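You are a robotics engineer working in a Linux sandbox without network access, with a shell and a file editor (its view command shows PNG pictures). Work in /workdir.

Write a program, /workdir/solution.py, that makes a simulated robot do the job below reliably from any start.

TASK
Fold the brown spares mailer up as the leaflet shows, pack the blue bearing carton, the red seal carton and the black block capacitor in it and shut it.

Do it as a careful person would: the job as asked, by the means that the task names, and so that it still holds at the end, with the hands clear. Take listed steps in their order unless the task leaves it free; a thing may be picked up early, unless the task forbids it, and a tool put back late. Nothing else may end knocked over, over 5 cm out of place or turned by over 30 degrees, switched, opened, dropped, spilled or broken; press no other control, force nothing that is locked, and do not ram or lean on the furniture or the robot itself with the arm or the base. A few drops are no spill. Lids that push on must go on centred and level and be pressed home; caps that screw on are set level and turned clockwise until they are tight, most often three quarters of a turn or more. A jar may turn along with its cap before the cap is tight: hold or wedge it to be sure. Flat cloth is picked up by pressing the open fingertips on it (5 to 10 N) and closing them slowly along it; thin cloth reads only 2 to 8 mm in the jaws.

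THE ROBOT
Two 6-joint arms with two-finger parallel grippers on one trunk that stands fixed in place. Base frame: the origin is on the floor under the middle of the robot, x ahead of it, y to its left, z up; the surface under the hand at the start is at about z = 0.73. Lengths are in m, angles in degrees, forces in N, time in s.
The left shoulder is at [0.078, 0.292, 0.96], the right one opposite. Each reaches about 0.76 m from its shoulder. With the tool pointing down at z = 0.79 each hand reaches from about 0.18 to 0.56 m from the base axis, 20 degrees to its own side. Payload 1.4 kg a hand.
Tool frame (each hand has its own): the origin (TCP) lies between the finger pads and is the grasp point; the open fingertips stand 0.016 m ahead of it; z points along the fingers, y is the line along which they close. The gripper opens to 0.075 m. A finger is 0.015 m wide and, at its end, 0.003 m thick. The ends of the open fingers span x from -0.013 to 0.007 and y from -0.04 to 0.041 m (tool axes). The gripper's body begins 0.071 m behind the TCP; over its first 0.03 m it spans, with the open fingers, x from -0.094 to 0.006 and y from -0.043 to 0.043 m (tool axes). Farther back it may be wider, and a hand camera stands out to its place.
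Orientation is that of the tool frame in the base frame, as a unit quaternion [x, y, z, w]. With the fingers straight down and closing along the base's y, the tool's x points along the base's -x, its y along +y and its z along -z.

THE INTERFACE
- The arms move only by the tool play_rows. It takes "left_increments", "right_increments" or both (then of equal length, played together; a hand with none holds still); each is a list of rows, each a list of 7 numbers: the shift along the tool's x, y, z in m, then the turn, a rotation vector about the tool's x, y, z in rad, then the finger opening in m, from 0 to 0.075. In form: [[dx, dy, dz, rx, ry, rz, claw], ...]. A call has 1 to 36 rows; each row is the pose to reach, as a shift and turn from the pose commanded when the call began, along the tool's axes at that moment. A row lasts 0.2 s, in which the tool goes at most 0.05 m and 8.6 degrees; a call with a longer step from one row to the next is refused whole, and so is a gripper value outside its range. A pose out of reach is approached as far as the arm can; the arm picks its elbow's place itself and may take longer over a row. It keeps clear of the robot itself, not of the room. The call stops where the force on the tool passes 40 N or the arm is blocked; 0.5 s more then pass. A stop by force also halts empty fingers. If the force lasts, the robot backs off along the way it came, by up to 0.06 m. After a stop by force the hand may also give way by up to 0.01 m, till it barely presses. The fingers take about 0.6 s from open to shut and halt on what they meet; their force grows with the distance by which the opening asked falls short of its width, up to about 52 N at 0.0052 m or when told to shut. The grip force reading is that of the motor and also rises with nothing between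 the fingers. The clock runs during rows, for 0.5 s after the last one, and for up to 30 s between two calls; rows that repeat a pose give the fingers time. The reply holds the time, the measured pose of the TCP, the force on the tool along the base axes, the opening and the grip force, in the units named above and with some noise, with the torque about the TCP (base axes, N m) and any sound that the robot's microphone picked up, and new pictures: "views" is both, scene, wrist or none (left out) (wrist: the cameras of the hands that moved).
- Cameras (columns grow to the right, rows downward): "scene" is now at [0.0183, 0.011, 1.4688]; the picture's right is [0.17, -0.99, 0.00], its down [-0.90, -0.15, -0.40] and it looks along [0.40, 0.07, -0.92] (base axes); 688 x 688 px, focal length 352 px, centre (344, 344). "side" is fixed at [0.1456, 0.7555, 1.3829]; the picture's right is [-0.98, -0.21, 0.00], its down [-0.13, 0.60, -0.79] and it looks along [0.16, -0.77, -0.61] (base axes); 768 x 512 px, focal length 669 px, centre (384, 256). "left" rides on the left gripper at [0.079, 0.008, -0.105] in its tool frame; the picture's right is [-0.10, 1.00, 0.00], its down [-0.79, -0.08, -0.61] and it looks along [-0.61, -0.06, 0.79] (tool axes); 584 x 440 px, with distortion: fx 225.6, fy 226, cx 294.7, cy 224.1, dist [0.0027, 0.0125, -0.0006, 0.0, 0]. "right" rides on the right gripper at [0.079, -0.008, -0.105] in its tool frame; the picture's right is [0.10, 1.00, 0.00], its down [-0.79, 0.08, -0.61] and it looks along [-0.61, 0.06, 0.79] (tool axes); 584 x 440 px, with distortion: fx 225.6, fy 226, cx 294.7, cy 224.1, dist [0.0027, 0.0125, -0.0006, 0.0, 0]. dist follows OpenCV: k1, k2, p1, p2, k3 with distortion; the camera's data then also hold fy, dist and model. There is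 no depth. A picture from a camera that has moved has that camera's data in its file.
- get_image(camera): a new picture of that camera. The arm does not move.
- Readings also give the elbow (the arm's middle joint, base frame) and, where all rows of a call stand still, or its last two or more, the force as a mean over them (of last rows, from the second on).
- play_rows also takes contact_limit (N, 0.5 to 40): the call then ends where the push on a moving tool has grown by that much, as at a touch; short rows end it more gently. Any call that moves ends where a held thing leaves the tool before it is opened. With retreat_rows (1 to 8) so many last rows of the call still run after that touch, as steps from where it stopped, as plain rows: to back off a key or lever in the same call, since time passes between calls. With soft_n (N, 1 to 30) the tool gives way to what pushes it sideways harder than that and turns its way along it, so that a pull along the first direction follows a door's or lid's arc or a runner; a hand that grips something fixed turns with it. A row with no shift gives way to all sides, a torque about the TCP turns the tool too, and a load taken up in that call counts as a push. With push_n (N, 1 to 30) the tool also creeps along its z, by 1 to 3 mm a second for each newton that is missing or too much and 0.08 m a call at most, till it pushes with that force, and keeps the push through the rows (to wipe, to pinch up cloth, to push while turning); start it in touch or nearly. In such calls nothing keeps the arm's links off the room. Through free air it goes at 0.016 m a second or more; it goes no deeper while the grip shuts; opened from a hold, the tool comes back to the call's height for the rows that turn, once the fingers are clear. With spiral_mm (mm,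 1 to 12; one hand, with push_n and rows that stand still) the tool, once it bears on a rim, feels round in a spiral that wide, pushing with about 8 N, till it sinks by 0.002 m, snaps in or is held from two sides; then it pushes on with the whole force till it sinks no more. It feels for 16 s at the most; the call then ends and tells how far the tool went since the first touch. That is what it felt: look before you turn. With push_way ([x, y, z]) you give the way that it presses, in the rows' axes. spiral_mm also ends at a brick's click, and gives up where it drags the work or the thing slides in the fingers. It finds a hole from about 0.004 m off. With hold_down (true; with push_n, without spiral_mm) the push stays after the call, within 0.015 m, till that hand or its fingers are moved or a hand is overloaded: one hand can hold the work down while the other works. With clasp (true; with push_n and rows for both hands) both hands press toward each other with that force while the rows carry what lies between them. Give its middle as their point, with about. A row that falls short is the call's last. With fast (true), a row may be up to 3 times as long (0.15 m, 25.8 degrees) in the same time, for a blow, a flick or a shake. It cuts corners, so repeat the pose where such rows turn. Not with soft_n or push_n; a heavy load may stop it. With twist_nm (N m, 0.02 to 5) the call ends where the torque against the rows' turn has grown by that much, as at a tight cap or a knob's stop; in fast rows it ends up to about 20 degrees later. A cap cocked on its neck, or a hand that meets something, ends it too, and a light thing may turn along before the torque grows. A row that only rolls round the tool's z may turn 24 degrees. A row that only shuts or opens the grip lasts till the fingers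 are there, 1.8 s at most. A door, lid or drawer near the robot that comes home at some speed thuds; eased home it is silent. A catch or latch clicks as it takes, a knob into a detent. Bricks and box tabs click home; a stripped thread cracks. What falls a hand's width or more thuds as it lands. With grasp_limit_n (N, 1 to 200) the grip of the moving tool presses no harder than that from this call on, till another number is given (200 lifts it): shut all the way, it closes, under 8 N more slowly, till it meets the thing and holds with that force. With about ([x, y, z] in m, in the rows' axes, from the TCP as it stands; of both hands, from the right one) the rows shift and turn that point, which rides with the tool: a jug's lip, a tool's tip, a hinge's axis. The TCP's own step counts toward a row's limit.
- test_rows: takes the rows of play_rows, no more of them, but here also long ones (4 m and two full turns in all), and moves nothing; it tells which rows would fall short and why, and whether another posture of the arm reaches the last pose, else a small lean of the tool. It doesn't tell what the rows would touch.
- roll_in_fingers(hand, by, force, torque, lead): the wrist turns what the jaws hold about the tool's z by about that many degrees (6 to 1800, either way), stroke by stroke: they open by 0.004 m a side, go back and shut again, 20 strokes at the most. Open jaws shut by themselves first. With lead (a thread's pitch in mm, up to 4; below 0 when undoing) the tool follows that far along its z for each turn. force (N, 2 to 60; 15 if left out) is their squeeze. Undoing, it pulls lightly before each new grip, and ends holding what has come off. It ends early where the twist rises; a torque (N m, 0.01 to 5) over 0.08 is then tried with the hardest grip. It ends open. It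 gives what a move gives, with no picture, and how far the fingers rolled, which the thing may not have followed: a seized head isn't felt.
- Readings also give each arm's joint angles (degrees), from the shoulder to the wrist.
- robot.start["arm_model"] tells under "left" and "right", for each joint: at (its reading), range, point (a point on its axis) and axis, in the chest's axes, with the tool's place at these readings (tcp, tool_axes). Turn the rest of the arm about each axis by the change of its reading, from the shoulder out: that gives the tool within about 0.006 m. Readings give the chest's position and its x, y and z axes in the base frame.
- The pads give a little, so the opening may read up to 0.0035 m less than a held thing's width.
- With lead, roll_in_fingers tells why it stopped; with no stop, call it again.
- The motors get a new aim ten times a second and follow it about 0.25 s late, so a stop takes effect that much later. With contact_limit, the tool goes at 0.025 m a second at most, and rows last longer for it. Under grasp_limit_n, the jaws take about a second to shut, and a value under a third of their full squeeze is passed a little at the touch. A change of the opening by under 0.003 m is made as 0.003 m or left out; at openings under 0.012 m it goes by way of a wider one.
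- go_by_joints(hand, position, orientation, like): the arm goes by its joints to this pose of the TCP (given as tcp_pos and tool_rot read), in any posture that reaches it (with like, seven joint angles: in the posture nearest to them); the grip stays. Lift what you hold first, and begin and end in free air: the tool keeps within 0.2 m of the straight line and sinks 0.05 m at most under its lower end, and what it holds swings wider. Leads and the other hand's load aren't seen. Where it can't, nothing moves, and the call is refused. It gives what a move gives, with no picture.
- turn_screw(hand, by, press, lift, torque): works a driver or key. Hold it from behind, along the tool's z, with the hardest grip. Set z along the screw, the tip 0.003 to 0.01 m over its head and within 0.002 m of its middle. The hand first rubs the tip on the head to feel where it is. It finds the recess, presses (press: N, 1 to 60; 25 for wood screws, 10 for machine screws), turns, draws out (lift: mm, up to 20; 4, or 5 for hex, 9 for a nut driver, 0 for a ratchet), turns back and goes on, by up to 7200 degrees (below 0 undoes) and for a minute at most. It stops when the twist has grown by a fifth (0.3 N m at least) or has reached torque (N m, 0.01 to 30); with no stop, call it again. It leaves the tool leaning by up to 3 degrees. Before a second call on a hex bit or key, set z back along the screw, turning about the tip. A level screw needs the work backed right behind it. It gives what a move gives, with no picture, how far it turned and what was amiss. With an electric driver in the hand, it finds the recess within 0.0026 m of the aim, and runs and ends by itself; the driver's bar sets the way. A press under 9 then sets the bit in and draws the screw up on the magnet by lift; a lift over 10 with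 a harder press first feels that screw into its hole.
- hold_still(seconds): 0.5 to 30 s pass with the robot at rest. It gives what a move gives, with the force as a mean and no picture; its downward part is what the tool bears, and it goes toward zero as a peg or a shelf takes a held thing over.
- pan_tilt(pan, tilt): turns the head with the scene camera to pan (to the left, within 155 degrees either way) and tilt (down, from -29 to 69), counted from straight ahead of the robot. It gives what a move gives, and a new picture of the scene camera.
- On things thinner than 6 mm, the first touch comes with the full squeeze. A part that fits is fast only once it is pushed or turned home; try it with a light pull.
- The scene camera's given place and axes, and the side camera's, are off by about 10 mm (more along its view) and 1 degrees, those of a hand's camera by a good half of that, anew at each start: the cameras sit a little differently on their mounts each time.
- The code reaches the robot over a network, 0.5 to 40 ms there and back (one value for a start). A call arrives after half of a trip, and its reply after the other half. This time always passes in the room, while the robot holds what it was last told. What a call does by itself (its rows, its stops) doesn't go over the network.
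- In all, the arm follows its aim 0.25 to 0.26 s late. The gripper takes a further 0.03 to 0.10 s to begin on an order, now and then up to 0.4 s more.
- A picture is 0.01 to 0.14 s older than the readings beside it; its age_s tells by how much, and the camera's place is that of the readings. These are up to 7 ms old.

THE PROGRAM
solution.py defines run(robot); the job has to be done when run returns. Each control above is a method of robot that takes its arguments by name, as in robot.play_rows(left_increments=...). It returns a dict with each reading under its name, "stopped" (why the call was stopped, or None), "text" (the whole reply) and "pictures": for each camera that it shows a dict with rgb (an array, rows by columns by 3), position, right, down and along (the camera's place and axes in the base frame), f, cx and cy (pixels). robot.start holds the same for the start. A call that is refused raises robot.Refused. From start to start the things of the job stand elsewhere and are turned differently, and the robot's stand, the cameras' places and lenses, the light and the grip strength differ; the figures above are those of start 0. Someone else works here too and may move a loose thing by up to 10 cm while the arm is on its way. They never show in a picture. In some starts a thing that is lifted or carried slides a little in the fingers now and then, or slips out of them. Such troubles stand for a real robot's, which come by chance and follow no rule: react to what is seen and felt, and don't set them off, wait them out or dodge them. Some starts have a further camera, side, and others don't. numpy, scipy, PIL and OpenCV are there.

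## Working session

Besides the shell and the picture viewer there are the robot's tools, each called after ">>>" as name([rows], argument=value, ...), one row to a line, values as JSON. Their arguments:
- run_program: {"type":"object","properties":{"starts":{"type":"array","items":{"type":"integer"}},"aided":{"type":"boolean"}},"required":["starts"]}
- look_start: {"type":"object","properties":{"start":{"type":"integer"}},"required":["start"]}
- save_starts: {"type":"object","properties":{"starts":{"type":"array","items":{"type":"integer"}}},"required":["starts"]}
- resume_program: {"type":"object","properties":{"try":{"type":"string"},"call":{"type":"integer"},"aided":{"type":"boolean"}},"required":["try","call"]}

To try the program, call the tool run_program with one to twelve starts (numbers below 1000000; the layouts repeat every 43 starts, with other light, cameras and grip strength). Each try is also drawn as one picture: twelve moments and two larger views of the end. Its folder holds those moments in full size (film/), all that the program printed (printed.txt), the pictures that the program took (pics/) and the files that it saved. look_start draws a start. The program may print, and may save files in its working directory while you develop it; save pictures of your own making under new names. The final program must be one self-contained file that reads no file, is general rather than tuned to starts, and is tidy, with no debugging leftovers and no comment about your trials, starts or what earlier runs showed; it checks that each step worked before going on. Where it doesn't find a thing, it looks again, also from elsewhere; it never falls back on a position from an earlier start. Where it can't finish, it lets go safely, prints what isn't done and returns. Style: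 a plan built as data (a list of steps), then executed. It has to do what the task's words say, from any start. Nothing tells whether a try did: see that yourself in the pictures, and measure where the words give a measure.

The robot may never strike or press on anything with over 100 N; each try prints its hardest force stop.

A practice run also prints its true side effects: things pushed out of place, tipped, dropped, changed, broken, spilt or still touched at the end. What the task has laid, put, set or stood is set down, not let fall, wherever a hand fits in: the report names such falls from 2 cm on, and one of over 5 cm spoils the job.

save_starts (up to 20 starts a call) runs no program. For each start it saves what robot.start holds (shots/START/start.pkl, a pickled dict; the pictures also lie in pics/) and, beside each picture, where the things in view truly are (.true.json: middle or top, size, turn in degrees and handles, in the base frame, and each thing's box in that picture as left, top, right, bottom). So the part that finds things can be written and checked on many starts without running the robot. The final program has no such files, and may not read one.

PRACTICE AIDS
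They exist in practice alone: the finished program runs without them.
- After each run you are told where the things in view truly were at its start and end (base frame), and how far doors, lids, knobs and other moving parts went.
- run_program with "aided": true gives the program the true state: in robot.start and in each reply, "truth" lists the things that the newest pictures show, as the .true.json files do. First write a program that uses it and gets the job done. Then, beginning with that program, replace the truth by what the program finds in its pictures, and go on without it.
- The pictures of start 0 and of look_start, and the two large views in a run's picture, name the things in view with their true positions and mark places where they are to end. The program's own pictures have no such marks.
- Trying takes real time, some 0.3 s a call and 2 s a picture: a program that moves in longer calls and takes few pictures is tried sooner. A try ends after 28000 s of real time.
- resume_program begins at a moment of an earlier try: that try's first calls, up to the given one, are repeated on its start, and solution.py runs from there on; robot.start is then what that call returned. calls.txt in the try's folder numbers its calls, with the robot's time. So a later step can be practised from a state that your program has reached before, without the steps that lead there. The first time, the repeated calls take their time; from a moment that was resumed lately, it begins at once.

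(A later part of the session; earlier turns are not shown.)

```bash
cd /workdir && cat src/g_fold.py src/h_plan.py
```

```text
HOLD = 22


class Job(Bench):
    """Folds, packs and shuts the mailer."""

    def locate(self, creases=(), cameras=(SCENE, *SIDES)):
        """Corrects the mailer's place, and the angles of some creases, from new pictures."""
        loose = {name: 2.5 for name in PANELS if PANELS[name].parent}
        self.frame, self.angles = locate(self.views(cameras), self.frame, self.angles, {**loose, **dict(creases)})

    def pinch(self, side, thickness, what, **options):
        opening = self.close(side, **options)
        expect(thickness - 2 < opening < thickness + 2, f"the {HAND[side]} hand missed the {what}")

    # ---- the front wall

    def astride(self, side, opening, tilt=0, height=0, press=0, y=-45):
        """The hand astride the front wall, with its inner finger on the base behind the crease."""
        R = rx(-tilt) @ leaning(side, 25 + 3 * side, 0, 90)
        return self.at(side, (side * 77, y, CARD + height), R, -press * UP, (6.5, -side * opening / 2, 16))

    def grip_edge(self, side, tilt):
        """A hand presses on the base with its inner finger and closes the outer one on the front wall's edge."""
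        self.go(side, (self.astride(side, OPEN, tilt, 8), OPEN))
        self.go(side, self.astride(side, OPEN, tilt, -0.5), self.astride(side, OPEN, tilt - 0.7, press=16), speed=20, dwell=2)
        opening = self.close(side, GENTLE)
        self.note("gripped")
        self.go(-side, OPEN, grasp_limit_n=HARD)
        return opening

    def tip_front(self, side, tilt):
        for share in (0.4, 0.7, 1):
            self.go(side, self.astride(side, self.arms.opening(side), tilt * share, press=16), spin=15, dwell=1)
        self.note(tilt)
        expect(self.arms.opening(side) > 60 * cosd(tilt), "the front wall's edge slipped from the fingers")

    def raise_front(self):
        """The hands take turns at the wall's edge till one can shut on the wall, which stands it up."""
        self.both(lambda side: [(self.astride(side, OPEN, 0, 70), OPEN)], dwell=2, grasp_limit_n=HARD)
        self.locate({"front": 6}, SIDES)
        expect(self.grip_edge(RIGHT, -2.3) > 60, "the fingers missed the front wall's edge")
        self.tip_front(RIGHT, 9)
        expect(self.grip_edge(LEFT, 2) > 58, "the fingers missed the front wall's edge")
        self.go(RIGHT, self.astride(RIGHT, OPEN, 2, 8), spin=15)
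        self.tip_front(LEFT, 28)
        expect(self.grip_edge(RIGHT, 2) < 58, "the front wall did not come up")
        self.go(LEFT, self.astride(LEFT, OPEN, 28), self.astride(LEFT, OPEN, 20, 90), ready(LEFT))
        self.go(RIGHT, *((self.astride(RIGHT, opening, 1, press=10, y=y), opening) for opening, y in ((30, -46), (15, -47), (3, -48))),
                speed=40, grasp_limit_n=HARD)
        self.pinch(RIGHT, CARD, "front wall")
        self.angles["front"] = 90

    def wall_grip(self, side, angle=89, press=0, radius=32):
        x, lean = {LEFT: (49, 36), RIGHT: (57, 27)}[side]
        point = (side * (x + (radius - 32) / 2), -HALF_DEPTH - radius * cosd(angle), CARD / 2 + radius * sind(angle))
        return self.at(side, point, rx(90 - angle) @ leaning(side, lean, 0, 90), -press * UP)

    def take_front(self, side):
        """A hand takes the front wall over from the other one and holds the blank down by it."""
        self.go(side, (self.wall_grip(side, radius=110), 40), self.wall_grip(side))
        self.pinch(side, CARD, "front wall")
        self.leave_front(-side)
        self.go(side, self.wall_grip(side, press=12))
        self.holds[side] = "front"
        self.locate({"front": 4})

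    def leave_front(self, side):
        self.holds.pop(side, None)
        self.go(side, self.arms.tool(side))
        self.go(side, 40)
        self.go(side, self.wall_grip(side, radius=130), ready(side))

    def slide(self, side, frame, press=0):
        """Moves the blank along the bench by its front wall."""
        self.go(side, self.wall_grip(side, 88))
        self.frame = frame
        self.go(side, self.wall_grip(side, 88), self.wall_grip(side, 88, press), speed=100)

    # ---- the back wall

    def swung(self, angle, gain=1, top=152):
        """The left hand with the base swung over its back crease by an angle."""
        wall = 90 - 18 * max(0, angle - 90) / (top - 90)
        point = (-49, HALF_DEPTH * (1 - 2 * cosd(angle)) + 32 * cosd(wall), CARD / 2 + 2 * HALF_DEPTH * sind(angle) + 32 * sind(wall))
        around = 1 + 0.044 * min(angle, 0.38 * angle + 9)
        inward = np.interp(angle, (0, 50, 95, 110, 150), (0, 3, 3, 11, 10))
        return self.at(LEFT, point, rx(wall - 90) @ leaning(LEFT, 36, 0, 90), gain * rx(-angle) @ (0, inward, around))

    def crease_back(self):
        """Breaks the back crease by swinging the base over it, at first with the lid pinned down."""
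        self.slide(LEFT, SWING)

        def pin(x, y, z):
            return self.at(RIGHT, (x, y, z), leaning(RIGHT, 25, 0, 90))

        self.go(RIGHT, (pin(55, 143, 100), OPEN), pin(55, 143, 14))
        self.go(RIGHT, pin(55, 143, 3), speed=25)
        self.press(RIGHT, HOLD)
        lead = 0
        for angles in ((10, 20, 30), (40, 50, 60), (70, 80, 90), (97, 104)):
            self.go(LEFT, *(shift(x=lead) @ self.swung(angle) for angle in angles), speed=80)
            lead = np.clip(lead + (self.swung(angles[-1], 0) - self.arms.tool(LEFT))[0, 3], 0, 25)
            self.note(f"{angles[-1]} {lead:.0f}")
        self.go(RIGHT, pin(55, 143, 8), pin(75, 170, 40), pin(190, 175, 120), ready(RIGHT))
        self.go(LEFT, *(shift(x=lead * share) @ self.swung(angle) for angle, share in ((112, 1), (124, 0.8), (135, 0.5), (143, 0.2), (152, 0))),
                speed=60, dwell=2)
        self.note("top")
        self.go(LEFT, *(self.swung(angle, 0) for angle in range(132, 19, -20)), self.wall_grip(LEFT, 88), speed=100)
        self.slide(LEFT, WORK, 14)
        self.angles["back"] = 62
        self.press(LEFT, HOLD)
        self.locate({"back": 12, "lid": 6})
        expect(self.angles["back"] > 45, "the back wall does not stay up")

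    # ---- the ears

    def fold_back_ear(self, side):
        """Strokes the ear far over, so that it rests square to its wall."""
        self.press(-side, HOLD)
        name, point, wall = ("back ear", side), (side * 124, 90), self.angles["back"]

        def hand(angle):
            return leaning(side, *(np.interp(angle, (0, 50, 80, 140), row) for row in ((55, 55, 55, 38), (22, 35, 45, 68), (-15, -30, -30, -35))))

        def stroke(angle, gap=6, gain=1):
            angles = {name: angle, "back": np.interp(angle, (0, 20, 50, 90, 140, 175), (wall, wall + 11, wall + 14, wall + 5, 46, 33))}
            return self.at(side, spot(name, angles, (*point, -gap)), hand(angle), gain * effort(name, angles, point))

        entry = np.maximum(spot(name, {"back": wall}, (side * 124, 95, -18)), (-np.inf, -np.inf, 12))
        self.go(side, *((self.at(side, entry + way, hand(0)), 0) for way in ((side * 70, 0, 50), 0)))
        self.go(side, *(stroke(angle) for angle in (10, 30, 50, 70, 95, 115, 135, 155, 175)), speed=80)
        self.note("over")
        self.go(side, stroke(140, 14, 0), stroke(100, 18, 0), stroke(75, 18, 0), self.at(side, (side * 190, -20, 90), leaning(side, 45, 45)))
        self.angles.update({name: 86, "back": wall - 7})
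        self.locate({name: 12, "back": 8})
        expect(self.angles[name] > 75, "the ear does not stay in")

    def fold_front_ear(self, side):
        name, point, R = ("front ear", side), (side * 124, -92), leaning(side, 32, 0, 60)

        def stroke(angle, gap=6, gain=1):
            angles = {name: angle, "front": 89}
            return self.at(side, spot(name, angles, (*point, -gap)), R, gain * effort(name, angles, point))

        self.go(side, (raised(stroke(0, 30), 70), 0), stroke(0, 22))
        self.go(side, *(stroke(angle) for angle in np.linspace(10, 166, 9)), speed=80)
        self.note("over")
        self.go(side, stroke(126, 18, 0), stroke(96, 18, 0), raised(stroke(96, 18, 0), 80))
        self.angles[name] = 86
        self.locate({name: 12, "back": 5})
        expect(self.angles[name] > 75, "the ear does not stay in")

    def ear_grip(self, side, wall, ear, back=0, press=0):
        P = panel_pose(("back ear", side), {"back": wall, ("back ear", side): ear})
        z, x = P[:3, :3] @ (-side * sind(38), -cosd(38), 0), P[:3, :3] @ (side * cosd(38), -sind(38), 0)
        return self.at(side, apply(P, (side * 118, 81.6, 0)) - back * z, axes(z, x), -press * UP)

    def ears_grip(self, side, x, y, z, tilt=38, force=None):
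        return self.at(side, (side * x, y, z), rx(tilt) @ leaning(side), force)

    def join_ears(self, side):
        """Pinches both ears of a side together, which holds both walls upright.  The back wall is first bent up by
        its ear; then a light grip on both ears drags it the rest of the way."""
        wall = self.angles["back"]
        self.go(side, self.ears_grip(side, 100, -30, 150), (self.ear_grip(side, wall, 84, 70), 50), self.ear_grip(side, wall, 84))
        self.pinch(side, CARD, "back ear")
        self.go(side, *(self.ear_grip(side, wall + (94 - wall) * share, 94, press=6 * share) for share in (0, 0.33, 0.66, 1)), speed=50, dwell=1)
        self.note("erect")
        self.go(side, 30)
        self.go(side, (self.ears_grip(side, 92, -5, 65), 32), self.ears_grip(side, 92, 18, 28, 47))
        self.go(side, (self.ears_grip(side, 91, 18, 28, 47), 14))
        self.go(side, (self.ears_grip(side, 90, 18, 28, 47), 0), grasp_limit_n=6, dwell=8)
        self.note("light")
        self.go(side, *(self.ears_grip(side, 90, *row) for row in ((16, 25, 45, (0, -4, -2)), (11, 17, 41, (0, -6, -5)), (7, 9, 38, (0, -6, -7)))),
                speed=20, dwell=2)
        self.pinch(side, CARD, "ears")
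        self.go(side, self.ears_grip(side, 90, 7, 8, 38, -3 * UP))
        self.angles.update({"back": 88, ("back ear", side): 90, ("front ear", side): 90})
        self.note("hard")
        self.locate({"back": 8})
        if self.angles["back"] < 84:
            self.angles["back"] = 68
            raise Failed("the back wall did not come upright")
        self.holds[side] = "ears"
        self.leave_front(-side)

    # ---- the side walls

    def flap(self, side, x, z, lean, opening=0, tilt=0):
        """The hand with its inner finger against the side flap."""
        R = rx(tilt) @ leaning(side, lean)
        return self.at(side, (side * x, -4, z), R, offset=(0, side * (opening / 2 + 1.5) * (opening > 0), 16)), opening

    def clear_wing(self, side):
        """Bends the lid's wing back a little, out of the way of the side flap."""
        name = ("wing", side)
        for depth in (35, 48):
            tip = spot(name, self.angles, (side * 128, 172, 0))
            if tip[1] > HALF_DEPTH + 3:
                return
            R = leaning(side, 50, 45)
            before = [self.at(side, tip + way, R) for way in ((side * 70, -50, 20), (0, -22, 0))]
            self.go(side, (before[0], 0), before[1])
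            self.go(side, self.at(side, (side * 120, HALF_DEPTH + depth, tip[2]), R, (0, 2, 0)), dwell=2, speed=80)
            self.note("pushed")
            self.go(side, *before[::-1])
            self.angles[name] = -8
            self.locate({name: 10, "lid": 4})

    def roll_side(self, side):
        """Tips the blank to get a finger under the side flap, lifts the flap, rolls it over the ears and presses its tabs home."""
        self.clear_wing(side)
        held, clicks = self.arms.tool(-side), self.arms.clicks
        tipped = raised(self.frame @ about(ry(-side * 12), (-side * HALF_WIDTH, 0, 0)) @ inv(self.frame) @ held, 12)
        self.arms.move({-side: [held, tipped], side: [self.flap(side, 280, 120, 52), self.flap(side, 260, 14, 52)]})
        self.go(side, self.flap(side, 197, 14, 52))
        self.note("under")
        self.arms.move({-side: [loaded(-side, held, -8 * UP)], side: [self.flap(side, 192, 24, 52)]}, speed=60)
        self.go(side, *(self.flap(side, *row) for row in ((178, 55, 52), (155, 82, 48, 20, 7), (122, 97, 35, 50, 17), (92, 95, 22, OPEN, 25))), speed=80)
        self.note("raised")
        self.go(side, *(self.flap(side, x, z, lean, OPEN, 25) for x, z, lean in ((68, 74, 10), (58, 50, 0), (54, 28, 0), (52, 14, 0))), speed=80)
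        self.note("over")
        self.close(side)
        self.note("pinched")
        self.close(side, 8)
        self.go(side, loaded(side, raised(self.arms.tool(side), -4), -9 * UP), speed=20, dwell=2)
        self.close(side)
        self.note("pressed")
        self.angles.update({("outer", side): 90, ("top", side): 90, ("inner", side): 90, ("back ear", side): 90, ("front ear", side): 90})
        expect(self.arms.clicks > clicks, "the tabs did not click")
        self.holds[side] = "wall"
        self.let_wall(-side)
        self.locate({("top", side): 8, ("inner", side): 8})

    def let_wall(self, side):
        self.holds.pop(side, None)
        T = self.arms.tool(side)
        self.go(side, T)
        self.go(side, self.arms.opening(side) + 12)
        self.go(side, T @ shift(z=-120), ready(side))

    # ---- packing

    def pack(self, part):
        side = part.side
        self.locate({"lid": 5})
        grip = self.take(part, [30])
        R, height = ry(part.lean) @ rx(30) @ leaning(side), CARD + 2.5 + 6.5 * sind(30) + part.size[0] / 2 * sind(abs(part.lean))
        way = [self.at(side, point, R) for point in ((side * 170, -70, 110), (part.slot, -60, 110), (part.slot, -12, 80), (part.slot, -2, 45))]
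        self.carry(part, raised(self.places[part] @ grip, 70), *way)
        self.carry(part, self.at(side, (part.slot, 0, height + 6), R), speed=60)
        self.go(side, self.at(side, (part.slot, 0, height - 1), R), speed=20, contact_limit=4, may_stop=True)
        self.go(side, part.size[0] + 5)
        self.go(side, *way[::-1], ready(side))
        del self.places[part]
        self.packed.append(part)
        self.note("packed")

    # ---- the lid

    def vee(self, side, out, ahead, opening, up, lean=75, lid=0, force=(0, 0, 0)):
        """The hand reaching in from the side astride the lid, its front finger `out` beyond the wing's crease,
        `ahead` before the lid and `up` from the lid's crease."""
        point = spot("lid", {"back": 90, "lid": lid}, (side * (LID_HALF + out), LID_HINGE + up, ahead))
        return self.at(side, point, rx(max(lid, 3)) @ leaning(side, lean, 0, 90), force, (0, side * opening / 2, 16)), opening

    def clamp_lid(self, side):
        """Takes the lid low down by one edge, and sets the box square by it."""
        self.locate({"lid": 5})
        self.go(side, self.vee(side, 90, 20, 40, 56, 72), self.vee(side, -20, 20, 40, 26, 72))
        self.pinch(side, CARD, "lid")
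        self.frame = WORK
        self.go(side, self.vee(side, -20, 1.5, 0, 26, 72), self.vee(side, -20, 1.5, 0, 26, 72, force=-4 * UP), speed=60)
        self.angles["lid"] = 0
        self.locate()

    def unclamp_lid(self, side):
        self.go(side, 30)
        self.go(side, self.vee(side, 75, 15, 30, 55, 70))

    def fold_tuck(self, side):
        def stroke(angle, radius, opening, gain=1, out=-34, lean=76):
            gap = 1.5 + 7 * sind(angle) + 7 * max(0, cosd(angle))
            force = gain * effort("tuck", {"back": 90, "tuck": angle}, (0, LID_END + radius))
            return self.vee(side, out, radius * sind(angle) - gap * cosd(angle), opening,
                            LID_END - LID_HINGE + radius * cosd(angle) + gap * sind(angle), lean, force=force)

        self.go(side, self.vee(side, 80, -24, 55, 140, 62), self.vee(side, -34, -24, 55, 140, 76))
        self.go(side, *(stroke(angle, 41, 55) for angle in range(10, 91, 20)), stroke(110, 40, 50), stroke(130, 39, 42), stroke(150, 38, 28), speed=60)
        self.note("over")
        self.go(side, stroke(125, 40, 48, 0), stroke(100, 44, 60, 0), stroke(75, 48, 60, 0), stroke(65, 48, 60, 0), stroke(65, 48, 60, 0, 70, 62), speed=80)
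        self.angles["tuck"] = 80
        self.locate({"tuck": 12})

    def fold_wing(self, side):
        """Strokes a wing over and pinches it flat on the lid."""
        name = ("wing", side)

        def stroke(angle, radius, opening, up):
            force = effort(name, {"back": 90, name: angle}, (side * (LID_HALF + radius), 170))
            return self.vee(side, radius * cosd(angle) + 2 * sind(angle), radius * sind(angle) - 1.5 * cosd(angle) * (2 + cosd(angle)),
                            opening, up, force=force)

        self.go(side, self.vee(side, 75, -24, 50, 56, 64), self.vee(side, 42, -20, 50, 56))
        self.go(side, *(stroke(*row) for row in ((10, 42, 52, 56), (30, 42, 52, 56), (50, 42, 52, 56), (70, 41, 52, 55), (90, 40, 50, 53),
                                                 (110, 38, 43, 50), (130, 35, 34, 47), (150, 32, 22, 45))), speed=60)
        self.go(side, self.vee(side, -29, 5, 8, 45), self.vee(side, -28, 4, 0, 45, force=-3 * UP), speed=30, dwell=2)
        self.angles[name] = 170
        self.note("pinched")

    def crease_lid(self):
        """Bends the lid forward by its wings and lets it go."""
        self.both(lambda side: [self.vee(side, -28, 4, 0, 45, 76, lid, -4 * UP) for lid in (10, 20, 30, 40)], speed=60)
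        self.note("forward")
        self.both(lambda side: [self.vee(side, *row, 20) for row in ((-28, 4, 0, 45, 76), (-26, 20, 26, 45, 76), (-10, 30, 40, 48, 76),
                                                                     (12, 30, 45, 52, 76), (60, 26, 45, 60, 66))], speed=60)
        self.both(lambda side: [ready(side)])
        self.angles.update({"lid": 18, ("wing", LEFT): 100, ("wing", RIGHT): 100})
        self.locate({"lid": 8, "tuck": 8, ("wing", LEFT): 10, ("wing", RIGHT): 10})

    def ridge(self, side, lid, tuck, tilt, above=0, press=0):
        """The hand astride the crease between lid and tuck flap, which it holds at an angle."""
        half = (180 - tuck) / 2
        opening = 80 * sind(half)
        depth = (opening / 2 - CARD / 2 / cosd(half)) * cosd(half) / sind(half)
        point = spot("lid", {"back": 90, "lid": lid}, (side * 15, LID_END, 0)) - (depth - above) * rx(lid - half) @ UP
        return self.at(side, point, rx(tilt) @ leaning(side, 10, 0, 90), -press * UP), opening

    def on_lid(self, side, lid, up, tilt, opening, press):
        """The hand with its back finger on the lid."""
        point = spot("lid", {"back": 90, "lid": lid}, (side * 15, LID_HINGE + up, -CARD / 2))
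        return self.at(side, point, rx(tilt) @ leaning(side, 10, 0, 90), -press * UP, (0, -side * (opening / 2 + 1.5), 16)), opening

    def shut(self, side):
        """Leads the lid down with the tuck flap bent in behind the front wall, and presses it home."""
        lid, tuck = self.angles["lid"] + self.angles["back"] - 90, self.angles["tuck"]
        self.go(side, (self.at(side, (side * 130, 0, 215), leaning(side, 10, 0, 90)), 60),
                self.ridge(side, lid, tuck, -10, 55), self.ridge(side, lid, tuck, -12, 12))
        self.go(side, *(self.ridge(side, *row, press=press) for *row, press in
                        ((35, tuck + 4, -5, 2), (45, 100, 5, 2), (50, 113, 13, 2), (58, 115, 22, 3), (66, 115, 28, 3))), speed=50)
        self.note("entering")
        self.go(side, *(self.on_lid(side, *row) for row in ((70, 66, 12, 52, 3), (75, 66, 2, 70, 4), (82, 68, 0, OPEN, 4), (90, 72, 0, OPEN, 6))), speed=45)
        self.note("down")
        self.go(side, self.on_lid(side, 90, 72, 0, OPEN, 16), speed=20, dwell=3)
        rest = self.on_lid(side, 90, 72, 0, OPEN, 0)[0]
        self.go(side, rest, raised(rest, 60), ready(side))
        self.angles.update({"lid": 90, "tuck": 90, ("wing", LEFT): 90, ("wing", RIGHT): 90})
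        self.locate({"lid": 8})

    def note(self, tag):
        pass
# ---------------------------------------------------------------- the plan

TRIES = 3
PLAN = [
    ("find the blank", Job.find_blank),
    ("learn the hands' and cameras' errors", Job.calibrate),
    ("find the parts", Job.survey),
    *((f"move the {part.name} aside", Job.move_aside, part) for part in PARTS),
    ("square the blank", Job.square_blank),
    ("raise the front wall", Job.raise_front),
    ("hold the front wall", Job.take_front, LEFT),
    ("raise the back wall", Job.crease_back),
    ("fold the right back ear", Job.fold_back_ear, RIGHT),
    ("fold the right front ear", Job.fold_front_ear, RIGHT),
    ("change hands", Job.take_front, RIGHT),
    ("fold the left back ear", Job.fold_back_ear, LEFT),
    ("fold the left front ear", Job.fold_front_ear, LEFT),
    ("join the left ears", Job.join_ears, LEFT),
    ("roll the right side wall", Job.roll_side, RIGHT),
    ("roll the left side wall", Job.roll_side, LEFT),
    ("let the box go", Job.let_wall, LEFT),
    *((f"pack the {part.name}", Job.pack, part) for part in (BLUE, BLACK, RED)),
    ("hold the lid", Job.clamp_lid, RIGHT),
    ("fold the tuck flap", Job.fold_tuck, LEFT),
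    ("fold the left wing", Job.fold_wing, LEFT),
    ("let the lid go", Job.unclamp_lid, RIGHT),
    ("fold the right wing", Job.fold_wing, RIGHT),
    ("crease the lid", Job.crease_lid),
    ("shut the lid", Job.shut, LEFT),
]


def perform(job, name, step, arguments):
    """Does a step, trying again where it fails.  Returns whether it is done."""
    for _ in range(TRIES):
        try:
            step(job, *arguments)
            return True
        except Failed as failure:
            print(f"{name}: {failure}")
            job.recover()
    return False


def run(robot):
    job = Job(robot)
    for number, (name, step, *arguments) in enumerate(PLAN):
        if not perform(job, name, step, arguments):
            job.let_go()
            print("Not done:", "; ".join(entry[0] for entry in PLAN[number:]))
            return
    print("The mailer is folded, packed and shut.")
```

```bash
cd /workdir && cat src/e_arms.py src/f_job.py
```

```text
# ---------------------------------------------------------------- the robot

SCENE = 0
CAMERAS = {SCENE: "scene", **HAND}
SAG = np.array([0, 0.07, 0.04, 0.4, 0, 0])


class Failed(Exception):
    """A step did not come out as it should."""


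def sag(side, q):
    """How far the joints give under the arm's weight beyond what their motors read."""
    T, places, ways = arm_at(side, q)
    centres = np.array([places[1:3].mean(0), places[2:4].mean(0), places[3], places[4], apply(T, (-35, 0, -100))])
    masses = np.array([1.5, 1.2, 0.5, 0.5, 1.0]) * (np.array([1, 2, 2, 3, 5]) >= np.arange(6)[:, None])
    levers = masses @ centres - masses.sum(1, keepdims=True) * places
    return SAG * -9.8e-3 * np.cross(ways, levers)[:, 2]


class Calibration:
    """Learns from pictures of the flat blank how the joints and the cameras really sit."""

    def __init__(self):
        self.joints = {side: np.zeros(6) for side in SIDES}
        self.mounts = {camera: np.zeros(6) for camera in CAMERAS}
        self.frames, self.sightings = [], []

    def true_tool(self, side, reading):
        q = joints_for(side, reading)[0]
        return arm_at(side, q + self.joints[side] + sag(side, q))[0]

    def tool_to_ask(self, side, T):
        q = joints_for(side, T)[0]
        return arm_at(side, np.clip(q - self.joints[side] - sag(side, q), JOINT_LOW, JOINT_HIGH))[0]

    def camera(self, camera, given, reading):
        if camera != SCENE:
            given = self.true_tool(camera, reading) @ inv(reading) @ given
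        return given @ nudge(self.mounts[camera])

    def add(self, view, seen_from, covariance):
        """Notes from where a camera sees the blank, as it lies at the last of the frames."""
        noise = covariance + np.diag([0.4] * 3 + [0.15] * 3) ** 2
        self.sightings.append((view.camera, view.given, view.reading, len(self.frames) - 1,
                               inv(self.frames[-1]) @ seen_from, inv(np.linalg.cholesky(noise))))

    def solve(self):
        """Fits joints, mounts and frames to all sightings; returns how well these agree."""
        start = [frame.copy() for frame in self.frames]
        spread = np.array([3] * 12 + [12, 12, 12, 1.5, 1.5, 1.5] + [8, 8, 8, 1, 1, 1] * 2 + [100] * 3 * len(start))

        def misses(v):
            self.joints = dict(zip(SIDES, v[:12].reshape(2, 6)))
            self.mounts = dict(zip((SCENE, *SIDES), v[12:30].reshape(3, 6)))
            self.frames = [frame @ nudge((x, y, 0, 0, 0, yaw)) for frame, (x, y, yaw) in zip(start, v[30:].reshape(-1, 3))]
            return np.concatenate([v / spread] + [scale @ nudge_of(inv(self.camera(*taken)) @ self.frames[number] @ seen)
                                                  for *taken, number, seen, scale in self.sightings])

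        def weigh(miss, part):
            sizes = (miss[len(spread):].reshape(-1, 6) ** 2).mean(1)
            return np.r_[np.ones(len(spread)), np.repeat(1 / (1 + part * sizes / 4), 6)]

        v = np.r_[[*self.joints.values(), *(self.mounts[c] for c in (SCENE, *SIDES))]].ravel()
        v = np.r_[v, np.zeros(3 * len(start))]
        for _ in range(3):
            v = gauss_newton(misses, v, weigh)[0]
        return np.sqrt((misses(v)[len(spread):].reshape(-1, 6) ** 2).mean(1))


def completed(waypoint, T, opening):
    if isinstance(waypoint, tuple):
        return waypoint
    return (T, waypoint) if np.isscalar(waypoint) else (waypoint, opening)


class Arms:
    """Moves and reads the robot in corrected poses.  A waypoint is a pose, an opening or a pair of both."""

    def __init__(self, robot):
        self.robot, self.reply = robot, robot.start
        self.calibration, self.hues = Calibration(), {}
        self.asked = {side: self.reading(side) for side in SIDES}
        self.claw = {side: min(self.opening(side), 75) for side in SIDES}
        self.clicks = 0

    def call(self, name, **arguments):
        try:
            self.reply = getattr(self.robot, name)(**arguments)
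        except self.robot.Refused as refusal:
            raise Failed(f"the robot refused a move ({refusal})")
        self.clicks += "click" in str(self.reply.get("heard", ""))

    def reading(self, side):
        return pose(Rotation.from_quat(self.reply[HAND[side] + "_tool_rot"]).as_matrix(),
                    np.multiply(self.reply[HAND[side] + "_tcp_pos"], 1000))

    def tool(self, side):
        return self.calibration.true_tool(side, self.reading(side))

    def aim(self, side):
        return self.calibration.true_tool(side, self.asked[side])

    def opening(self, side):
        return self.reply[HAND[side] + "_opening"] * 1000

    def squeeze(self, side):
        return self.reply[HAND[side] + "_finger_force"]

    def force(self, side):
        return np.array(self.reply[HAND[side] + "_force"])

    def rows(self, paths, speed, spin):
        """The waypoints of the hands cut into rows that keep in step."""
        last = {side: (self.aim(side), self.claw[side]) for side in paths}
        rows = {side: [] for side in paths}
        for i in range(max(map(len, paths.values()))):
            ends = {side: completed(path[min(i, len(path) - 1)], *last[side]) for side, path in paths.items()}
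            legs = [nudge_of(inv(last[side][0]) @ ends[side][0]) for side in paths]
            count = int(np.ceil(max(max(norm(leg[:3]) / speed, norm(leg[3:]) / spin, 0.1) for leg in legs) / 0.2))
            for side in paths:
                (A, a), (B, b) = last[side], ends[side]
                rows[side] += [(self.calibration.tool_to_ask(side, between(A, B, k / count)), a + (b - a) * k / count)
                               for k in range(1, count + 1)]
            last = ends
        return rows

    def move(self, paths, speed=150, spin=35, dwell=0, may_stop=False, **options):
        """Plays the waypoints of one hand or both.  Returns whether they were played to the end."""
        rows = {side: steps + steps[-1:] * dwell for side, steps in self.rows(paths, speed, spin).items()}
        for first in range(0, len(rows[min(rows)]), 36):
            increments = {}
            for side, steps in rows.items():
                back = inv(self.asked[side])
                increments[HAND[side] + "_increments"] = [
                    [*map(float, nudge_of(back @ T) * np.repeat([1e-3, np.pi / 180], 3)), float(np.clip(claw, 0, 75)) / 1000]
                    for T, claw in steps[first:first + 36]]
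            self.call("play_rows", **increments, **options)
            for side, steps in rows.items():
                self.asked[side], self.claw[side] = steps[first:first + 36][-1]
                if self.reply["stopped"] or self.astray(side):
                    self.asked[side] = self.reading(side)
            if self.reply["stopped"]:
                if not may_stop:
                    raise Failed(self.reply["stopped"])
                return False
        return True

    def astray(self, side):
        """Whether the last rows of a hand fell short of what was asked."""
        miss = nudge_of(inv(self.asked[side]) @ self.reading(side))
        return any(key.startswith(HAND[side]) and "out of reach" in key for key in self.reply) and norm(miss) > 4

    def view(self, camera):
        view = View(self.robot.get_image(camera=CAMERAS[camera])["pictures"][CAMERAS[camera]])
        view.camera, view.reading = camera, None if camera == SCENE else self.reading(camera)
        view.pose = self.calibration.camera(camera, view.given, view.reading)
        view.blockers = [(BEAM, np.eye(4))] + [body for side in SIDES for body in
                                               arm_solids(side, self.tool(side), self.opening(side), side != camera)]
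        if camera not in self.hues:
            self.hues[camera] = guess_hues(view)
        view.bench, view.card = self.hues[camera]
        return view
# ---------------------------------------------------------------- the job

WORK, SWING = on_bench(385, 0, -90), on_bench(310, 0, -90)
MIDDLE = np.array([0, 55.0, 0])
DOWN = axes(-UP, np.array([-1.0, 0, 0]))
OPEN, HARD, GENTLE = 75, 200, 9
TOUCHES = [(side * x, y) for side in SIDES for x, y in ((193, 0), (125, 0), (55, 0), (60, -83), (60, 83), (55, 170), (45, 240))]
CALIBRATION_POSES = (((150, -40, 150), 0, (0, 0, 0)), ((170, 0, 130), 0, (0, 0, 90)), ((100, -50, 100), 0, (30, 0, 90)),
                     ((130, 40, 110), 0, (52, 25, 0)), ((200, 0, 80), 0, (52, 0, 0)), ((130, 14, 100), 38, (0, 0, 0)),
                     ((70, 50, 130), 0, (70, 0, 90)), ((110, -70, 100), 0, (32, 0, 60)))


def ready(side):
    return placed((270, -270 * side, 930), DOWN)


def aside(side):
    return placed((270, -330 * side, 970), DOWN)


def raised(T, height):
    return shift(z=height) @ T


def expect(condition, complaint):
    if not condition:
        raise Failed(complaint)


def apart(A, B):
    """The distance and the angle between two poses."""
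    return norm((A - B)[:3, 3]), norm(turn_of(inv(A) @ B))


class Bench:
    """What is where on the bench, and how to get the blank and the parts into place."""

    def __init__(self, robot):
        self.arms = Arms(robot)
        self.frame, self.angles = WORK, dict.fromkeys(PANELS, 0.0)
        self.places, self.packed, self.holds = {}, [], {}
        self.plan = whole_bench(5)
        self.top = self.clear = np.zeros(self.plan.shape, bool)

    def at(self, side, point, R, force=None, offset=TIP):
        """A tool pose given in the mailer's frame, pushing with a force."""
        T = self.frame @ placed(point, R, offset)
        return T if force is None else loaded(side, T, self.frame[:3, :3] @ force, offset)

    def go(self, side, *waypoints, **options):
        return self.arms.move({side: waypoints}, **options)

    def both(self, path, **options):
        return self.arms.move({side: path(side) for side in SIDES}, **options)

    def close(self, side, limit=HARD):
        """Shuts the fingers till they rest, and returns their opening."""
        for _ in range(5):
            self.go(side, 0, grasp_limit_n=limit)
            if self.arms.squeeze(side) > 0.5 * min(limit, 30):
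                break
        return self.arms.opening(side)

    def press(self, side, force):
        """Bears down with a force, going by what is felt."""
        for _ in range(3):
            missing = force - self.arms.force(side)[2]
            if abs(missing) > 2.5:
                self.go(side, loaded(side, self.arms.aim(side), -missing * UP), dwell=1)

    def views(self, cameras=(SCENE, *SIDES)):
        return [self.arms.view(camera) for camera in cameras]

    def free(self, side, T, opening, things=()):
        """Whether an arm can take a pose without touching the robot's beam or the things."""
        if spare(side, T) < 5:
            return False
        points = np.vstack([apply(P, solid.points) for solid, P in arm_solids(side, T, opening)])
        return BEAM.gap(np.eye(4), points) > 15 and all(solid.gap(P, points) > 7 for solid, P in things)

    def withdraw(self, side):
        """A hand lets go and backs away."""
        T = self.arms.tool(side)
        self.holds.pop(side, None)
        self.go(side, (T, self.arms.opening(side)), may_stop=True)
        self.go(side, min(self.arms.opening(side) + 14, OPEN), grasp_limit_n=HARD, may_stop=True)
        if T[2, 3] < BENCH + 170:
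            self.go(side, raised(T @ shift(z=-80), 30), speed=100, may_stop=True)
        self.go(side, ready(side), may_stop=True)

    def recover(self):
        for side in SIDES:
            if side not in self.holds:
                self.withdraw(side)

    def let_go(self):
        for side in SIDES:
            self.withdraw(side)

    # ---- looking round

    def find_blank(self):
        self.both(lambda side: [(aside(side), OPEN)], grasp_limit_n=HARD)
        for pan, tilt in ((0, 58), (-20, 55), (20, 55), (0, 45)):
            self.arms.call("pan_tilt", pan=pan, tilt=tilt)
            self.arms.hues.clear()
            frame = find_blank(self.arms.view(SCENE))
            if frame is not None:
                self.frame = frame
                return
        raise Failed("the blank is not to be seen")

    def calibrate(self):
        """Looks at the blank from many postures, to learn where hands and cameras really are."""
        calibration = self.arms.calibration
        views = self.views()
        for (x, y, z), tilt, lean in CALIBRATION_POSES:
            self.both(lambda side: [WORK @ placed((side * x, y, z), rx(tilt) @ leaning(side, *lean))], dwell=2)
            views += self.views(SIDES)
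        self.both(lambda side: [aside(side)], dwell=2)
        views += self.views([SCENE])
        before, after = find_blank(views[0]), find_blank(views[-1])
        expect(before is not None and after is not None, "the blank is not to be seen")
        expect(max(apart(before, after)) < 3, "the blank was moved")
        calibration.frames.append(after)
        earlier = list(calibration.sightings)
        for search in (40, 0):
            calibration.sightings = list(earlier)
            for view in views:
                view.pose = calibration.camera(view.camera, view.given, view.reading)
                seen_from, fit = sight_blank(view, calibration.frames[-1], search * (view.camera != SCENE))
                if fit.share > 0.45 and fit.support > 25:
                    calibration.add(view, seen_from, fit.covariance)
            misses = calibration.solve()[len(earlier):]
        self.frame = calibration.frames[-1]
        for camera in CAMERAS:
            self.arms.hues[camera] = measure_hues([view for view in views if view.camera == camera], self.frame)
        expect((misses < 2.5).sum() >= 14, "the pictures of the blank do not agree")

    def survey(self):
        """Finds the parts and maps the bench top."""
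        self.both(lambda side: [aside(side)], dwell=2)
        self.map(self.views())

    def map(self, views):
        plan = self.plan
        self.places = {part: self.search(part, views) for part in PARTS}
        bare = np.any([(view.benchness(colours) > 0.75) & shown for view in views
                       for colours, shown in [view.plan(plan.grid)]], axis=0)
        bare = cv2.medianBlur(bare.astype(np.uint8), 3)
        _, labels, stats, _ = cv2.connectedComponentsWithStats(cv2.morphologyEx(bare, cv2.MORPH_OPEN, np.ones((3, 3))))
        points = plan.grid[(labels > 0) & (stats[labels, cv2.CC_STAT_AREA] * plan.step ** 2 > 2e4)][:, :2]
        expect(len(points), "the bench is not to be seen")
        ours = plan.mask(footprint(self.frame) + [part.footprint(T) for part, T in self.places.items()], 15)
        self.top = plan.mask([points[ConvexHull(points).vertices]])
        self.clear = self.top & (ours | (bare > 0))

    def search(self, part, views):
        """Where a part lies: the views have their say on each other's best guesses."""
        guesses = [part.find(view)[1] for view in views]
        checks = [[part.find_near(view, guess, 14, 2) for view in views] for guess in guesses]
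        score, frame = max(max(checks, key=lambda check: sum(max(score, 0) ** 2 for score, _ in check)),
                           key=lambda pair: pair[0])
        expect(score > 0.45, f"the {part.name} is not to be seen")
        return frame

    def span(self):
        """From where to where the bench is clear straight ahead of the robot."""
        ahead, xs = np.abs(self.plan.y[0]) < 140, self.plan.x[:, 0]
        edge = xs[(self.top[:, ahead].mean(1) > 0.5).argmax()]
        return edge, xs[((self.clear[:, ahead].mean(1) < 0.65) & (xs > edge + 300) | (xs == xs[-1])).argmax()]

    # ---- the parts

    def obstacles(self, but=None):
        things = [(part.solid, T) for part, T in self.places.items() if part is not but]
        return things + [(PANELS[name].solid, self.frame @ T) for name, T in unfold(self.angles).items()
                         if apply(T, PANELS[name].solid.corners)[:, 2].max() > 10]

    def grips(self, part, place, tilts):
        """The ways in which the part's hand can take it, as poses in the part's frame, the easiest first."""
        side, things = part.side, self.obstacles(part)
        for tilt in tilts:
            grips = [placed((0, 0, 2.5 + 6.5 * sind(tilt)), rz(yaw) @ rx(tilt) @ leaning(side))
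                     for yaw in range(0, 360, part.period)]
            for grip in sorted(grips, key=lambda grip: apart(ready(side), place @ grip)[1]):
                above = raised(place @ grip, 70)
                way = [place @ grip, above] + [between(above, ready(side), part) for part in (0.3, 0.6)]
                if all(self.free(side, T, part.span, things) for T in way):
                    yield grip

    def take(self, part, tilts):
        """Picks a part up, looking for it from just above.  Returns the grip."""
        side = part.side
        for _ in range(4):
            place = self.places[part]
            grip = next(self.grips(part, place, tilts), None)
            expect(grip is not None, f"the {part.name} lies where the hand cannot take it")
            self.go(side, (raised(place @ grip, 70), part.span), dwell=2)
            view = self.arms.view(side)
            score, seen = part.find_near(view, part.find_near(view, place, 130, 4)[1], 8, 1)
            if score < 0.45:
                self.go(side, ready(side))
                self.places[part] = self.search(part, self.views())
                continue
            turned = wrap(yaw_of(seen) - yaw_of(place), part.period)
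            self.places[part] = on_bench(*seen[:2, 3], yaw_of(place) + turned)
            if apart(place, seen)[0] < 15 and abs(turned) < 12:
                break
        else:
            raise Failed(f"the {part.name} is not where it was seen")
        T = self.places[part] @ grip
        self.go(side, raised(T, 40), dwell=1)
        down = self.go(side, T, speed=25, contact_limit=6, may_stop=True)
        if not (down or self.arms.tool(side)[2, 3] < T[2, 3] + 4) or abs(self.close(side, GENTLE) - part.size[0]) > 4:
            self.go(side, part.span)
            self.go(side, raised(T, 70))
            raise Failed(f"the hand missed the {part.name}")
        return grip

    def carry(self, part, *waypoints, **options):
        self.go(part.side, *waypoints, **options)
        expect(abs(self.arms.opening(part.side) - part.size[0]) < 4, f"the {part.name} slipped out")

    def room(self, part):
        """Where on the bench a part is out of the way of all that happens to the blank."""
        plan, frames = self.plan, self.drag_path() + [on_bench(x, 0, -90) for x in (310, 350, 385)]
        swept = [shape for frame in frames for shape in footprint(frame)] + [np.array(oblong(345, 445, -320, 320))]
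        return ~plan.mask(swept, 50) & (-part.side * plan.y > 205)

    def move_aside(self, part):
        """Puts a part where it is in nobody's way and easy to take for packing, unless it lies so already."""
        side, plan, room = part.side, self.plan, self.room(part)
        reach = np.hypot(plan.x - 60, plan.y + 300 * side)
        if plan.read(room & (reach < 560), self.places[part][:3, 3]) and next(self.grips(part, self.places[part], [30]), None) is not None:
            return
        others = plan.mask([other.footprint(T) for other, T in self.places.items() if other is not part])
        crowding = np.maximum(60 - plan.distance(~self.clear), 0) * 2 + np.maximum(80 - plan.distance(others), 0) * 2
        cost = (np.hypot(plan.x - self.places[part][0, 3], plan.y - self.places[part][1, 3]) * 0.1 + crowding
                + np.maximum(np.abs(reach - 410) - 110, 0) + 2 * plan.distance(room))
        spots = [(plan.x.flat[i], plan.y.flat[i]) for i in np.argsort(cost, axis=None)[:600:4]]
        grip = self.take(part, (30, 15, 0, 38, 45, 52))
        for x, y in spots:
            facing = atan2d(y + 300 * side, x - 60) - atan2d(*-grip[1::-1, 0])
            place = on_bench(x, y, facing)
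            way = [raised(between(self.places[part], place, share) @ grip, 35) for share in np.linspace(0, 1, 5)]
            if all(self.free(side, T, part.span) for T in way + [place @ grip]):
                self.carry(part, *way, raised(place @ grip, 10), speed=120)
                self.places[part] = place
                break
        self.go(side, self.places[part] @ grip, speed=25, contact_limit=4, may_stop=True)
        self.go(side, part.span)
        self.go(side, raised(self.places[part] @ grip, 70), ready(side))

    # ---- squaring the blank

    def goal(self):
        return on_bench(np.clip(self.span()[0] + 75, 365, 410), 0, -90)

    def drag_path(self):
        """Poses of the blank on its way to where it is folded, short of what stands behind it."""
        start, goal = (T @ shift(*MIDDLE) for T in (self.frame, self.goal()))
        distance, angle = apart(start, goal)
        path = [between(start, goal, share) @ shift(*-MIDDLE) for share in np.linspace(0, 1, 2 + int(max(distance / 25, angle / 9)))]
        limit = max(self.span()[1] - 15, *(np.vstack(footprint(T))[:, 0].max() for T in (path[0], path[-1])))
        return [shift(x=min(0, limit - np.vstack(footprint(T))[:, 0].max())) @ T for T in path]

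    def drag_ways(self, side, path):
        """For each place where a hand may press on the blank, its poses for as far as it can follow the path."""
        things = self.obstacles()
        for point in TOUCHES:
            way = (placed(p, WORK[:3, :3] @ rx(np.interp(p[0], (350, 620), (0, 35))) @ leaning(side, 20))
                   for p in (apply(T, (*point, CARD)) for T in path))
            yield list(takewhile(lambda T: self.free(side, T, 0, things), way))

    def best_drag(self, path):
        """The ways of both hands that get the blank farthest along its path."""
        def abreast(poses):
            return poses[0][1, 3] - poses[1][1, 3] > 130

        pairs = (list(takewhile(abreast, zip(*ways))) for ways in product(*(self.drag_ways(side, path) for side in SIDES)))
        best = max(pairs, key=lambda pair: len(pair) and len(pair) - abs(apart(*pair[0])[0] - 270) / 150)
        expect(len(best) > 1, "the hands cannot drag the blank")
        return dict(zip(SIDES, zip(*best)))

    def drag(self, ways):
        """Both hands press on the blank and take it along, correcting their lag and their push at each waypoint."""
        def onward(side, a, b):
            A, B = ways[side][a], ways[side][b]
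            catch_up = shift(*np.clip(0.7 * (A - self.arms.tool(side))[:2, 3], -12, 12))
            return [loaded(side, catch_up @ B @ inv(A) @ self.arms.aim(side), 0.8 * (self.arms.force(side)[2] - 8) * UP)]

        self.both(lambda side: [(raised(ways[side][0], 60), 0), raised(ways[side][0], 10)])
        self.both(lambda side: [ways[side][0]], speed=30)
        stops = [0, 0, *range(len(ways[LEFT])), -1, -1]
        for a, b in zip(stops, stops[1:]):
            self.both(lambda side: onward(side, a, b), speed=80)
        self.both(lambda side: [self.arms.tool(side), raised(self.arms.tool(side), 60)], speed=80)

    def find_flat(self):
        """Finds the flat blank anew."""
        views = self.views()
        frame = find_blank(views[0])
        expect(frame is not None, "the blank is not to be seen")
        fit = EdgeFit(views, lambda v: (frame @ nudge((v[0], v[1], 0, 0, 0, v[2])), {}), (10, 10, 3), (8, 5, 4, 4))
        self.frame = fit.frame

    def square_blank(self):
        """Drags the blank with the fingertips to the middle of the bench, its lid away from the robot."""
        for _ in range(8):
            self.both(lambda side: [aside(side)], dwell=1)
            self.find_flat()
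            distance, angle = apart(self.frame, self.goal())
            if distance < 12 and angle < 4:
                return
            self.drag(self.best_drag(self.drag_path()))
        raise Failed("the blank does not stay where it is dragged")
```

```bash
cd /workdir && cat src/b_model.py && grep -n "^def \|^class \|^[A-Z_]* *=\|^[A-Z_, ]* =" src/a_geom.py src/c_vision.py src/d_find.py
```

```text
# ---------------------------------------------------------------- the mailer

CARD = 3.0
HALF_WIDTH, HALF_DEPTH, WALL_TOP = 93.3, 51.6, 64.5
LID_HINGE, LID_HALF, LID_END = 114.5, 82.2, 214.0
EAR_HINGE = 90.0
CREASE_STIFFNESS = 1.43


class Panel:
    """A stiff part of the blank: its outline as it lies flat, and the crease that it hangs on."""

    def __init__(self, outline, parent=None, hinge=(0, 0), axis=(0, 0)):
        self.parent, self.hinge, self.axis = parent, np.array([*hinge, 0.0]), np.array([*axis, 0.0])
        self.outline = np.array(outline, float)
        self.solid = Solid([(x, y, z) for x, y in outline for z in (-CARD / 2, CARD / 2)])
        self.width = np.ptp(self.outline @ self.axis[:2])
        rim = []
        for a, b in zip(self.outline, np.roll(self.outline, -1, axis=0)):
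            count, along = int(round(norm(b - a) / 7)), unit(b - a)
            out = np.array([along[1], -along[0]])
            out *= np.sign(out @ (a - self.outline.mean(0)))
            rim += [(*(a + (b - a) * (i + 0.5) / count), 0, *along, 0, *out, 0) for i in range(count)]
        self.rim = np.array(rim).reshape(-1, 3, 3)


def oblong(x0, x1, y0, y1):
    return [(x0, y0), (x1, y0), (x1, y1), (x0, y1)]


def make_panels():
    ear = ((90, 54), (137, 55), (137, 97), (112, 110), (90, 111))
    wing = ((82.2, 115.4), (103, 122.6), (122, 138.4), (135.7, 159), (135.7, 187), (82.2, 207))
    tuck = ((77.7, 214), (77.7, 249), (71.6, 264), (56.5, 270))
    inner = ((163.1, -48.5), (223, -45.7), (223, 45.7), (163.1, 48.5))
    panels = {"base": Panel(oblong(-HALF_WIDTH, HALF_WIDTH, -HALF_DEPTH, HALF_DEPTH))}
    for wall, end in (("front", -1), ("back", 1)):
        panels[wall] = Panel(oblong(-90, 90, end * HALF_DEPTH, end * LID_HINGE), "base", (0, end * HALF_DEPTH), (end, 0))
    panels["lid"] = Panel(oblong(-LID_HALF, LID_HALF, LID_HINGE, LID_END), "back", (0, LID_HINGE), (1, 0))
    panels["tuck"] = Panel(list(tuck) + [(-x, y) for x, y in tuck[::-1]], "lid", (0, LID_END), (1, 0))
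    for side in SIDES:
        for name, outline, parent, hinge in (
                ("front ear", [(x, -y - (y > 100)) for x, y in ear], "front", EAR_HINGE),
                ("back ear", ear, "back", EAR_HINGE),
                ("wing", wing, "lid", LID_HALF),
                ("outer", oblong(HALF_WIDTH, 156.3, -52.6, 52.6), "base", HALF_WIDTH),
                ("top", oblong(156.3, 163.1, -49, 49), ("outer", side), 156.3),
                ("inner", inner, ("top", side), 163.1)):
            panels[name, side] = Panel([(side * x, y) for x, y in outline], parent, (side * hinge, 0), (0, -side))
    return panels


PANELS = make_panels()


def unfold(angles, names=PANELS):
    """Where the panels are in the mailer's frame, given the angles of the creases."""
    poses = {None: shift(z=CARD / 2)}

    def place(name):
        if name not in poses:
            panel = PANELS[name]
            poses[name] = place(panel.parent) @ about(turn(angles.get(name, 0) * panel.axis), panel.hinge)
        return poses[name]

    return {name: place(name) for name in names}


def panel_pose(name, angles):
    return unfold(angles, [name])[name]


def spot(name, angles, point):
    """Where a point of the flat blank has got to."""
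    return apply(panel_pose(name, angles), point)


def effort(name, angles, point, rest=0):
    """The force at a point of a panel that holds it against its crease's spring."""
    panel, angle = PANELS[name], angles[name]
    lever = norm(cross(panel.axis, np.array([*point, 0]) - panel.hinge))
    strain = max(0, angle - max(rest, 0.56 * (angle - 14.5)))
    return panel_pose(name, angles)[:3, 2] * CREASE_STIFFNESS * panel.width * np.radians(strain) / lever


src/a_geom.py:13:LEFT, RIGHT = -1, 1
src/a_geom.py:14:SIDES = (LEFT, RIGHT)
src/a_geom.py:15:HAND = {LEFT: "left", RIGHT: "right"}
src/a_geom.py:16:BENCH = 730.0
src/a_geom.py:17:TIP = (0, 0, 16)
src/a_geom.py:18:UP = np.array([0, 0, 1.0])
src/a_geom.py:25:def sind(a):
src/a_geom.py:29:def cosd(a):
src/a_geom.py:33:def atan2d(y, x):
src/a_geom.py:37:def wrap(a, period=360):
src/a_geom.py:41:def unit(v):
src/a_geom.py:46:def cross(a, b):
src/a_geom.py:50:def turn(vector):
src/a_geom.py:58:def turn_of(R):
src/a_geom.py:62:def rx(a):
src/a_geom.py:66:def ry(a):
src/a_geom.py:70:def rz(a):
src/a_geom.py:74:def pose(R=np.eye(3), p=(0, 0, 0)):
src/a_geom.py:75:    T = np.eye(4)
src/a_geom.py:80:def shift(x=0, y=0, z=0):
src/a_geom.py:84:def about(R, point):
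src/a_geom.py:90:def nudge(v):
src/a_geom.py:95:def nudge_of(T):
src/a_geom.py:99:def between(A, B, part):
src/a_geom.py:104:def apply(T, points):
src/a_geom.py:108:def on_bench(x, y, yaw):
src/a_geom.py:112:def yaw_of(T):
src/a_geom.py:116:def axes(z, x):
src/a_geom.py:123:def placed(point, R, offset=TIP):
src/a_geom.py:128:def leaning(side, lean=0, toward=0, roll=0):
src/a_geom.py:135:class Solid:
src/a_geom.py:160:def block(xs, ys, zs):
src/a_geom.py:164:def drum(axis, centre, radius, ends):
src/a_geom.py:171:JOINT_LOW = np.array([-148, -88, 2, -88, 2, -118.0])
src/a_geom.py:172:JOINT_HIGH = np.array([173, 118, 175, 88, 178, 118.0])
src/a_geom.py:173:JOINT_STIFFNESS = np.array([330, 360, 450, 16, 14, 11.0]) * 1000
src/a_geom.py:174:UPPER_ARM, FOREARM, ELBOW_BEND, WRIST_LINK = 264.0, 252.3, 13.76, 73.9
src/a_geom.py:175:HAND_LENGTH, HAND_OFFSET, FULL_SPAN = 166.3, 44.2, 514.0
src/a_geom.py:178:def shoulder(side):
src/a_geom.py:182:def joints_for(side, T):
src/a_geom.py:201:def arm_at(side, q):
src/a_geom.py:216:    T = pose(np.column_stack([x, cross(z, x), z]), wrist + HAND_LENGTH * z + HAND_OFFSET * x)
src/a_geom.py:221:def spare(side, T):
src/a_geom.py:227:def loaded(side, T, force, offset=TIP):
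src/a_geom.py:235:def finger_part(rows, way):
src/a_geom.py:239:FINGER_ROWS = ((16, -7, 6.5, 3), (0, -17, 7, 5), (-10, -27, 7, 7), (-30, -46, 7, 15),
src/a_geom.py:241:FINGER = {way: [finger_part(FINGER_ROWS[a:b], way) for a, b in ((0, 3), (2, 5), (4, 8))] for way in (-1, 1)}
src/a_geom.py:242:PALM = [Solid(block((-97, 10), (-50, 50), (-90, -71))), Solid(drum(2, (-44, 0), 31, (-200, -90)))]
src/a_geom.py:243:CAMERA_MOUNT = [Solid(block((-15, 80), (-10, 10), (-134, -122))), Solid(block((66, 103), (-22, 22), (-140, -102)))]
src/a_geom.py:244:WRIST = [Solid(drum(0, (0, 0), 32, (-92, -36)) + block((-92, -36), (-32, 32), (-50,))),
src/a_geom.py:246:LIMB = Solid(drum(2, (0, 0), 45, (-25, 270)))
src/a_geom.py:247:BEAM = Solid(block((-80, 155), (-430, 430), (795, 880)))
src/a_geom.py:250:def arm_solids(side, T, opening, camera=True):
src/c_vision.py:3:class View:
src/c_vision.py:70:def rise(values, low, high):
src/c_vision.py:74:def hue(colours):
src/c_vision.py:80:def first_panel(frame, angles, eye, rays):
src/c_vision.py:86:class Outline:
src/c_vision.py:93:        T = np.array([frame @ P for P in poses.values()])[owner]
src/c_vision.py:118:        T = poses[self.owner]
src/c_vision.py:145:def gauss_newton(misses, v, weigh):
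src/c_vision.py:157:class EdgeFit:
src/c_vision.py:185:def locate(views, frame, angles, creases):
src/d_find.py:3:class Plan:
src/d_find.py:50:def whole_bench(step, height=0.0):
src/d_find.py:54:def footprint(frame):
src/d_find.py:58:def greenest(hues):
src/d_find.py:63:def guess_hues(view):
src/d_find.py:70:def measure_hues(views, frame):
src/d_find.py:81:def find_blank(view):
src/d_find.py:93:def sight_blank(view, frame, search=0):
src/d_find.py:106:class Part:
src/d_find.py:147:def greyness(red, blue):
src/d_find.py:151:def blueness(red, blue):
src/d_find.py:155:def redness(red, blue):
src/d_find.py:159:BLUE = Part("blue bearing carton", LEFT, (44, 44, 17), -44, 7, blueness)
src/d_find.py:160:RED = Part("red seal carton", LEFT, (38, 38, 20), 6, 0, redness)
src/d_find.py:161:BLACK = Part("black block capacitor", RIGHT, (32, 48, 19), 50, -7, greyness)
src/d_find.py:162:PARTS = (BLUE, RED, BLACK)
```

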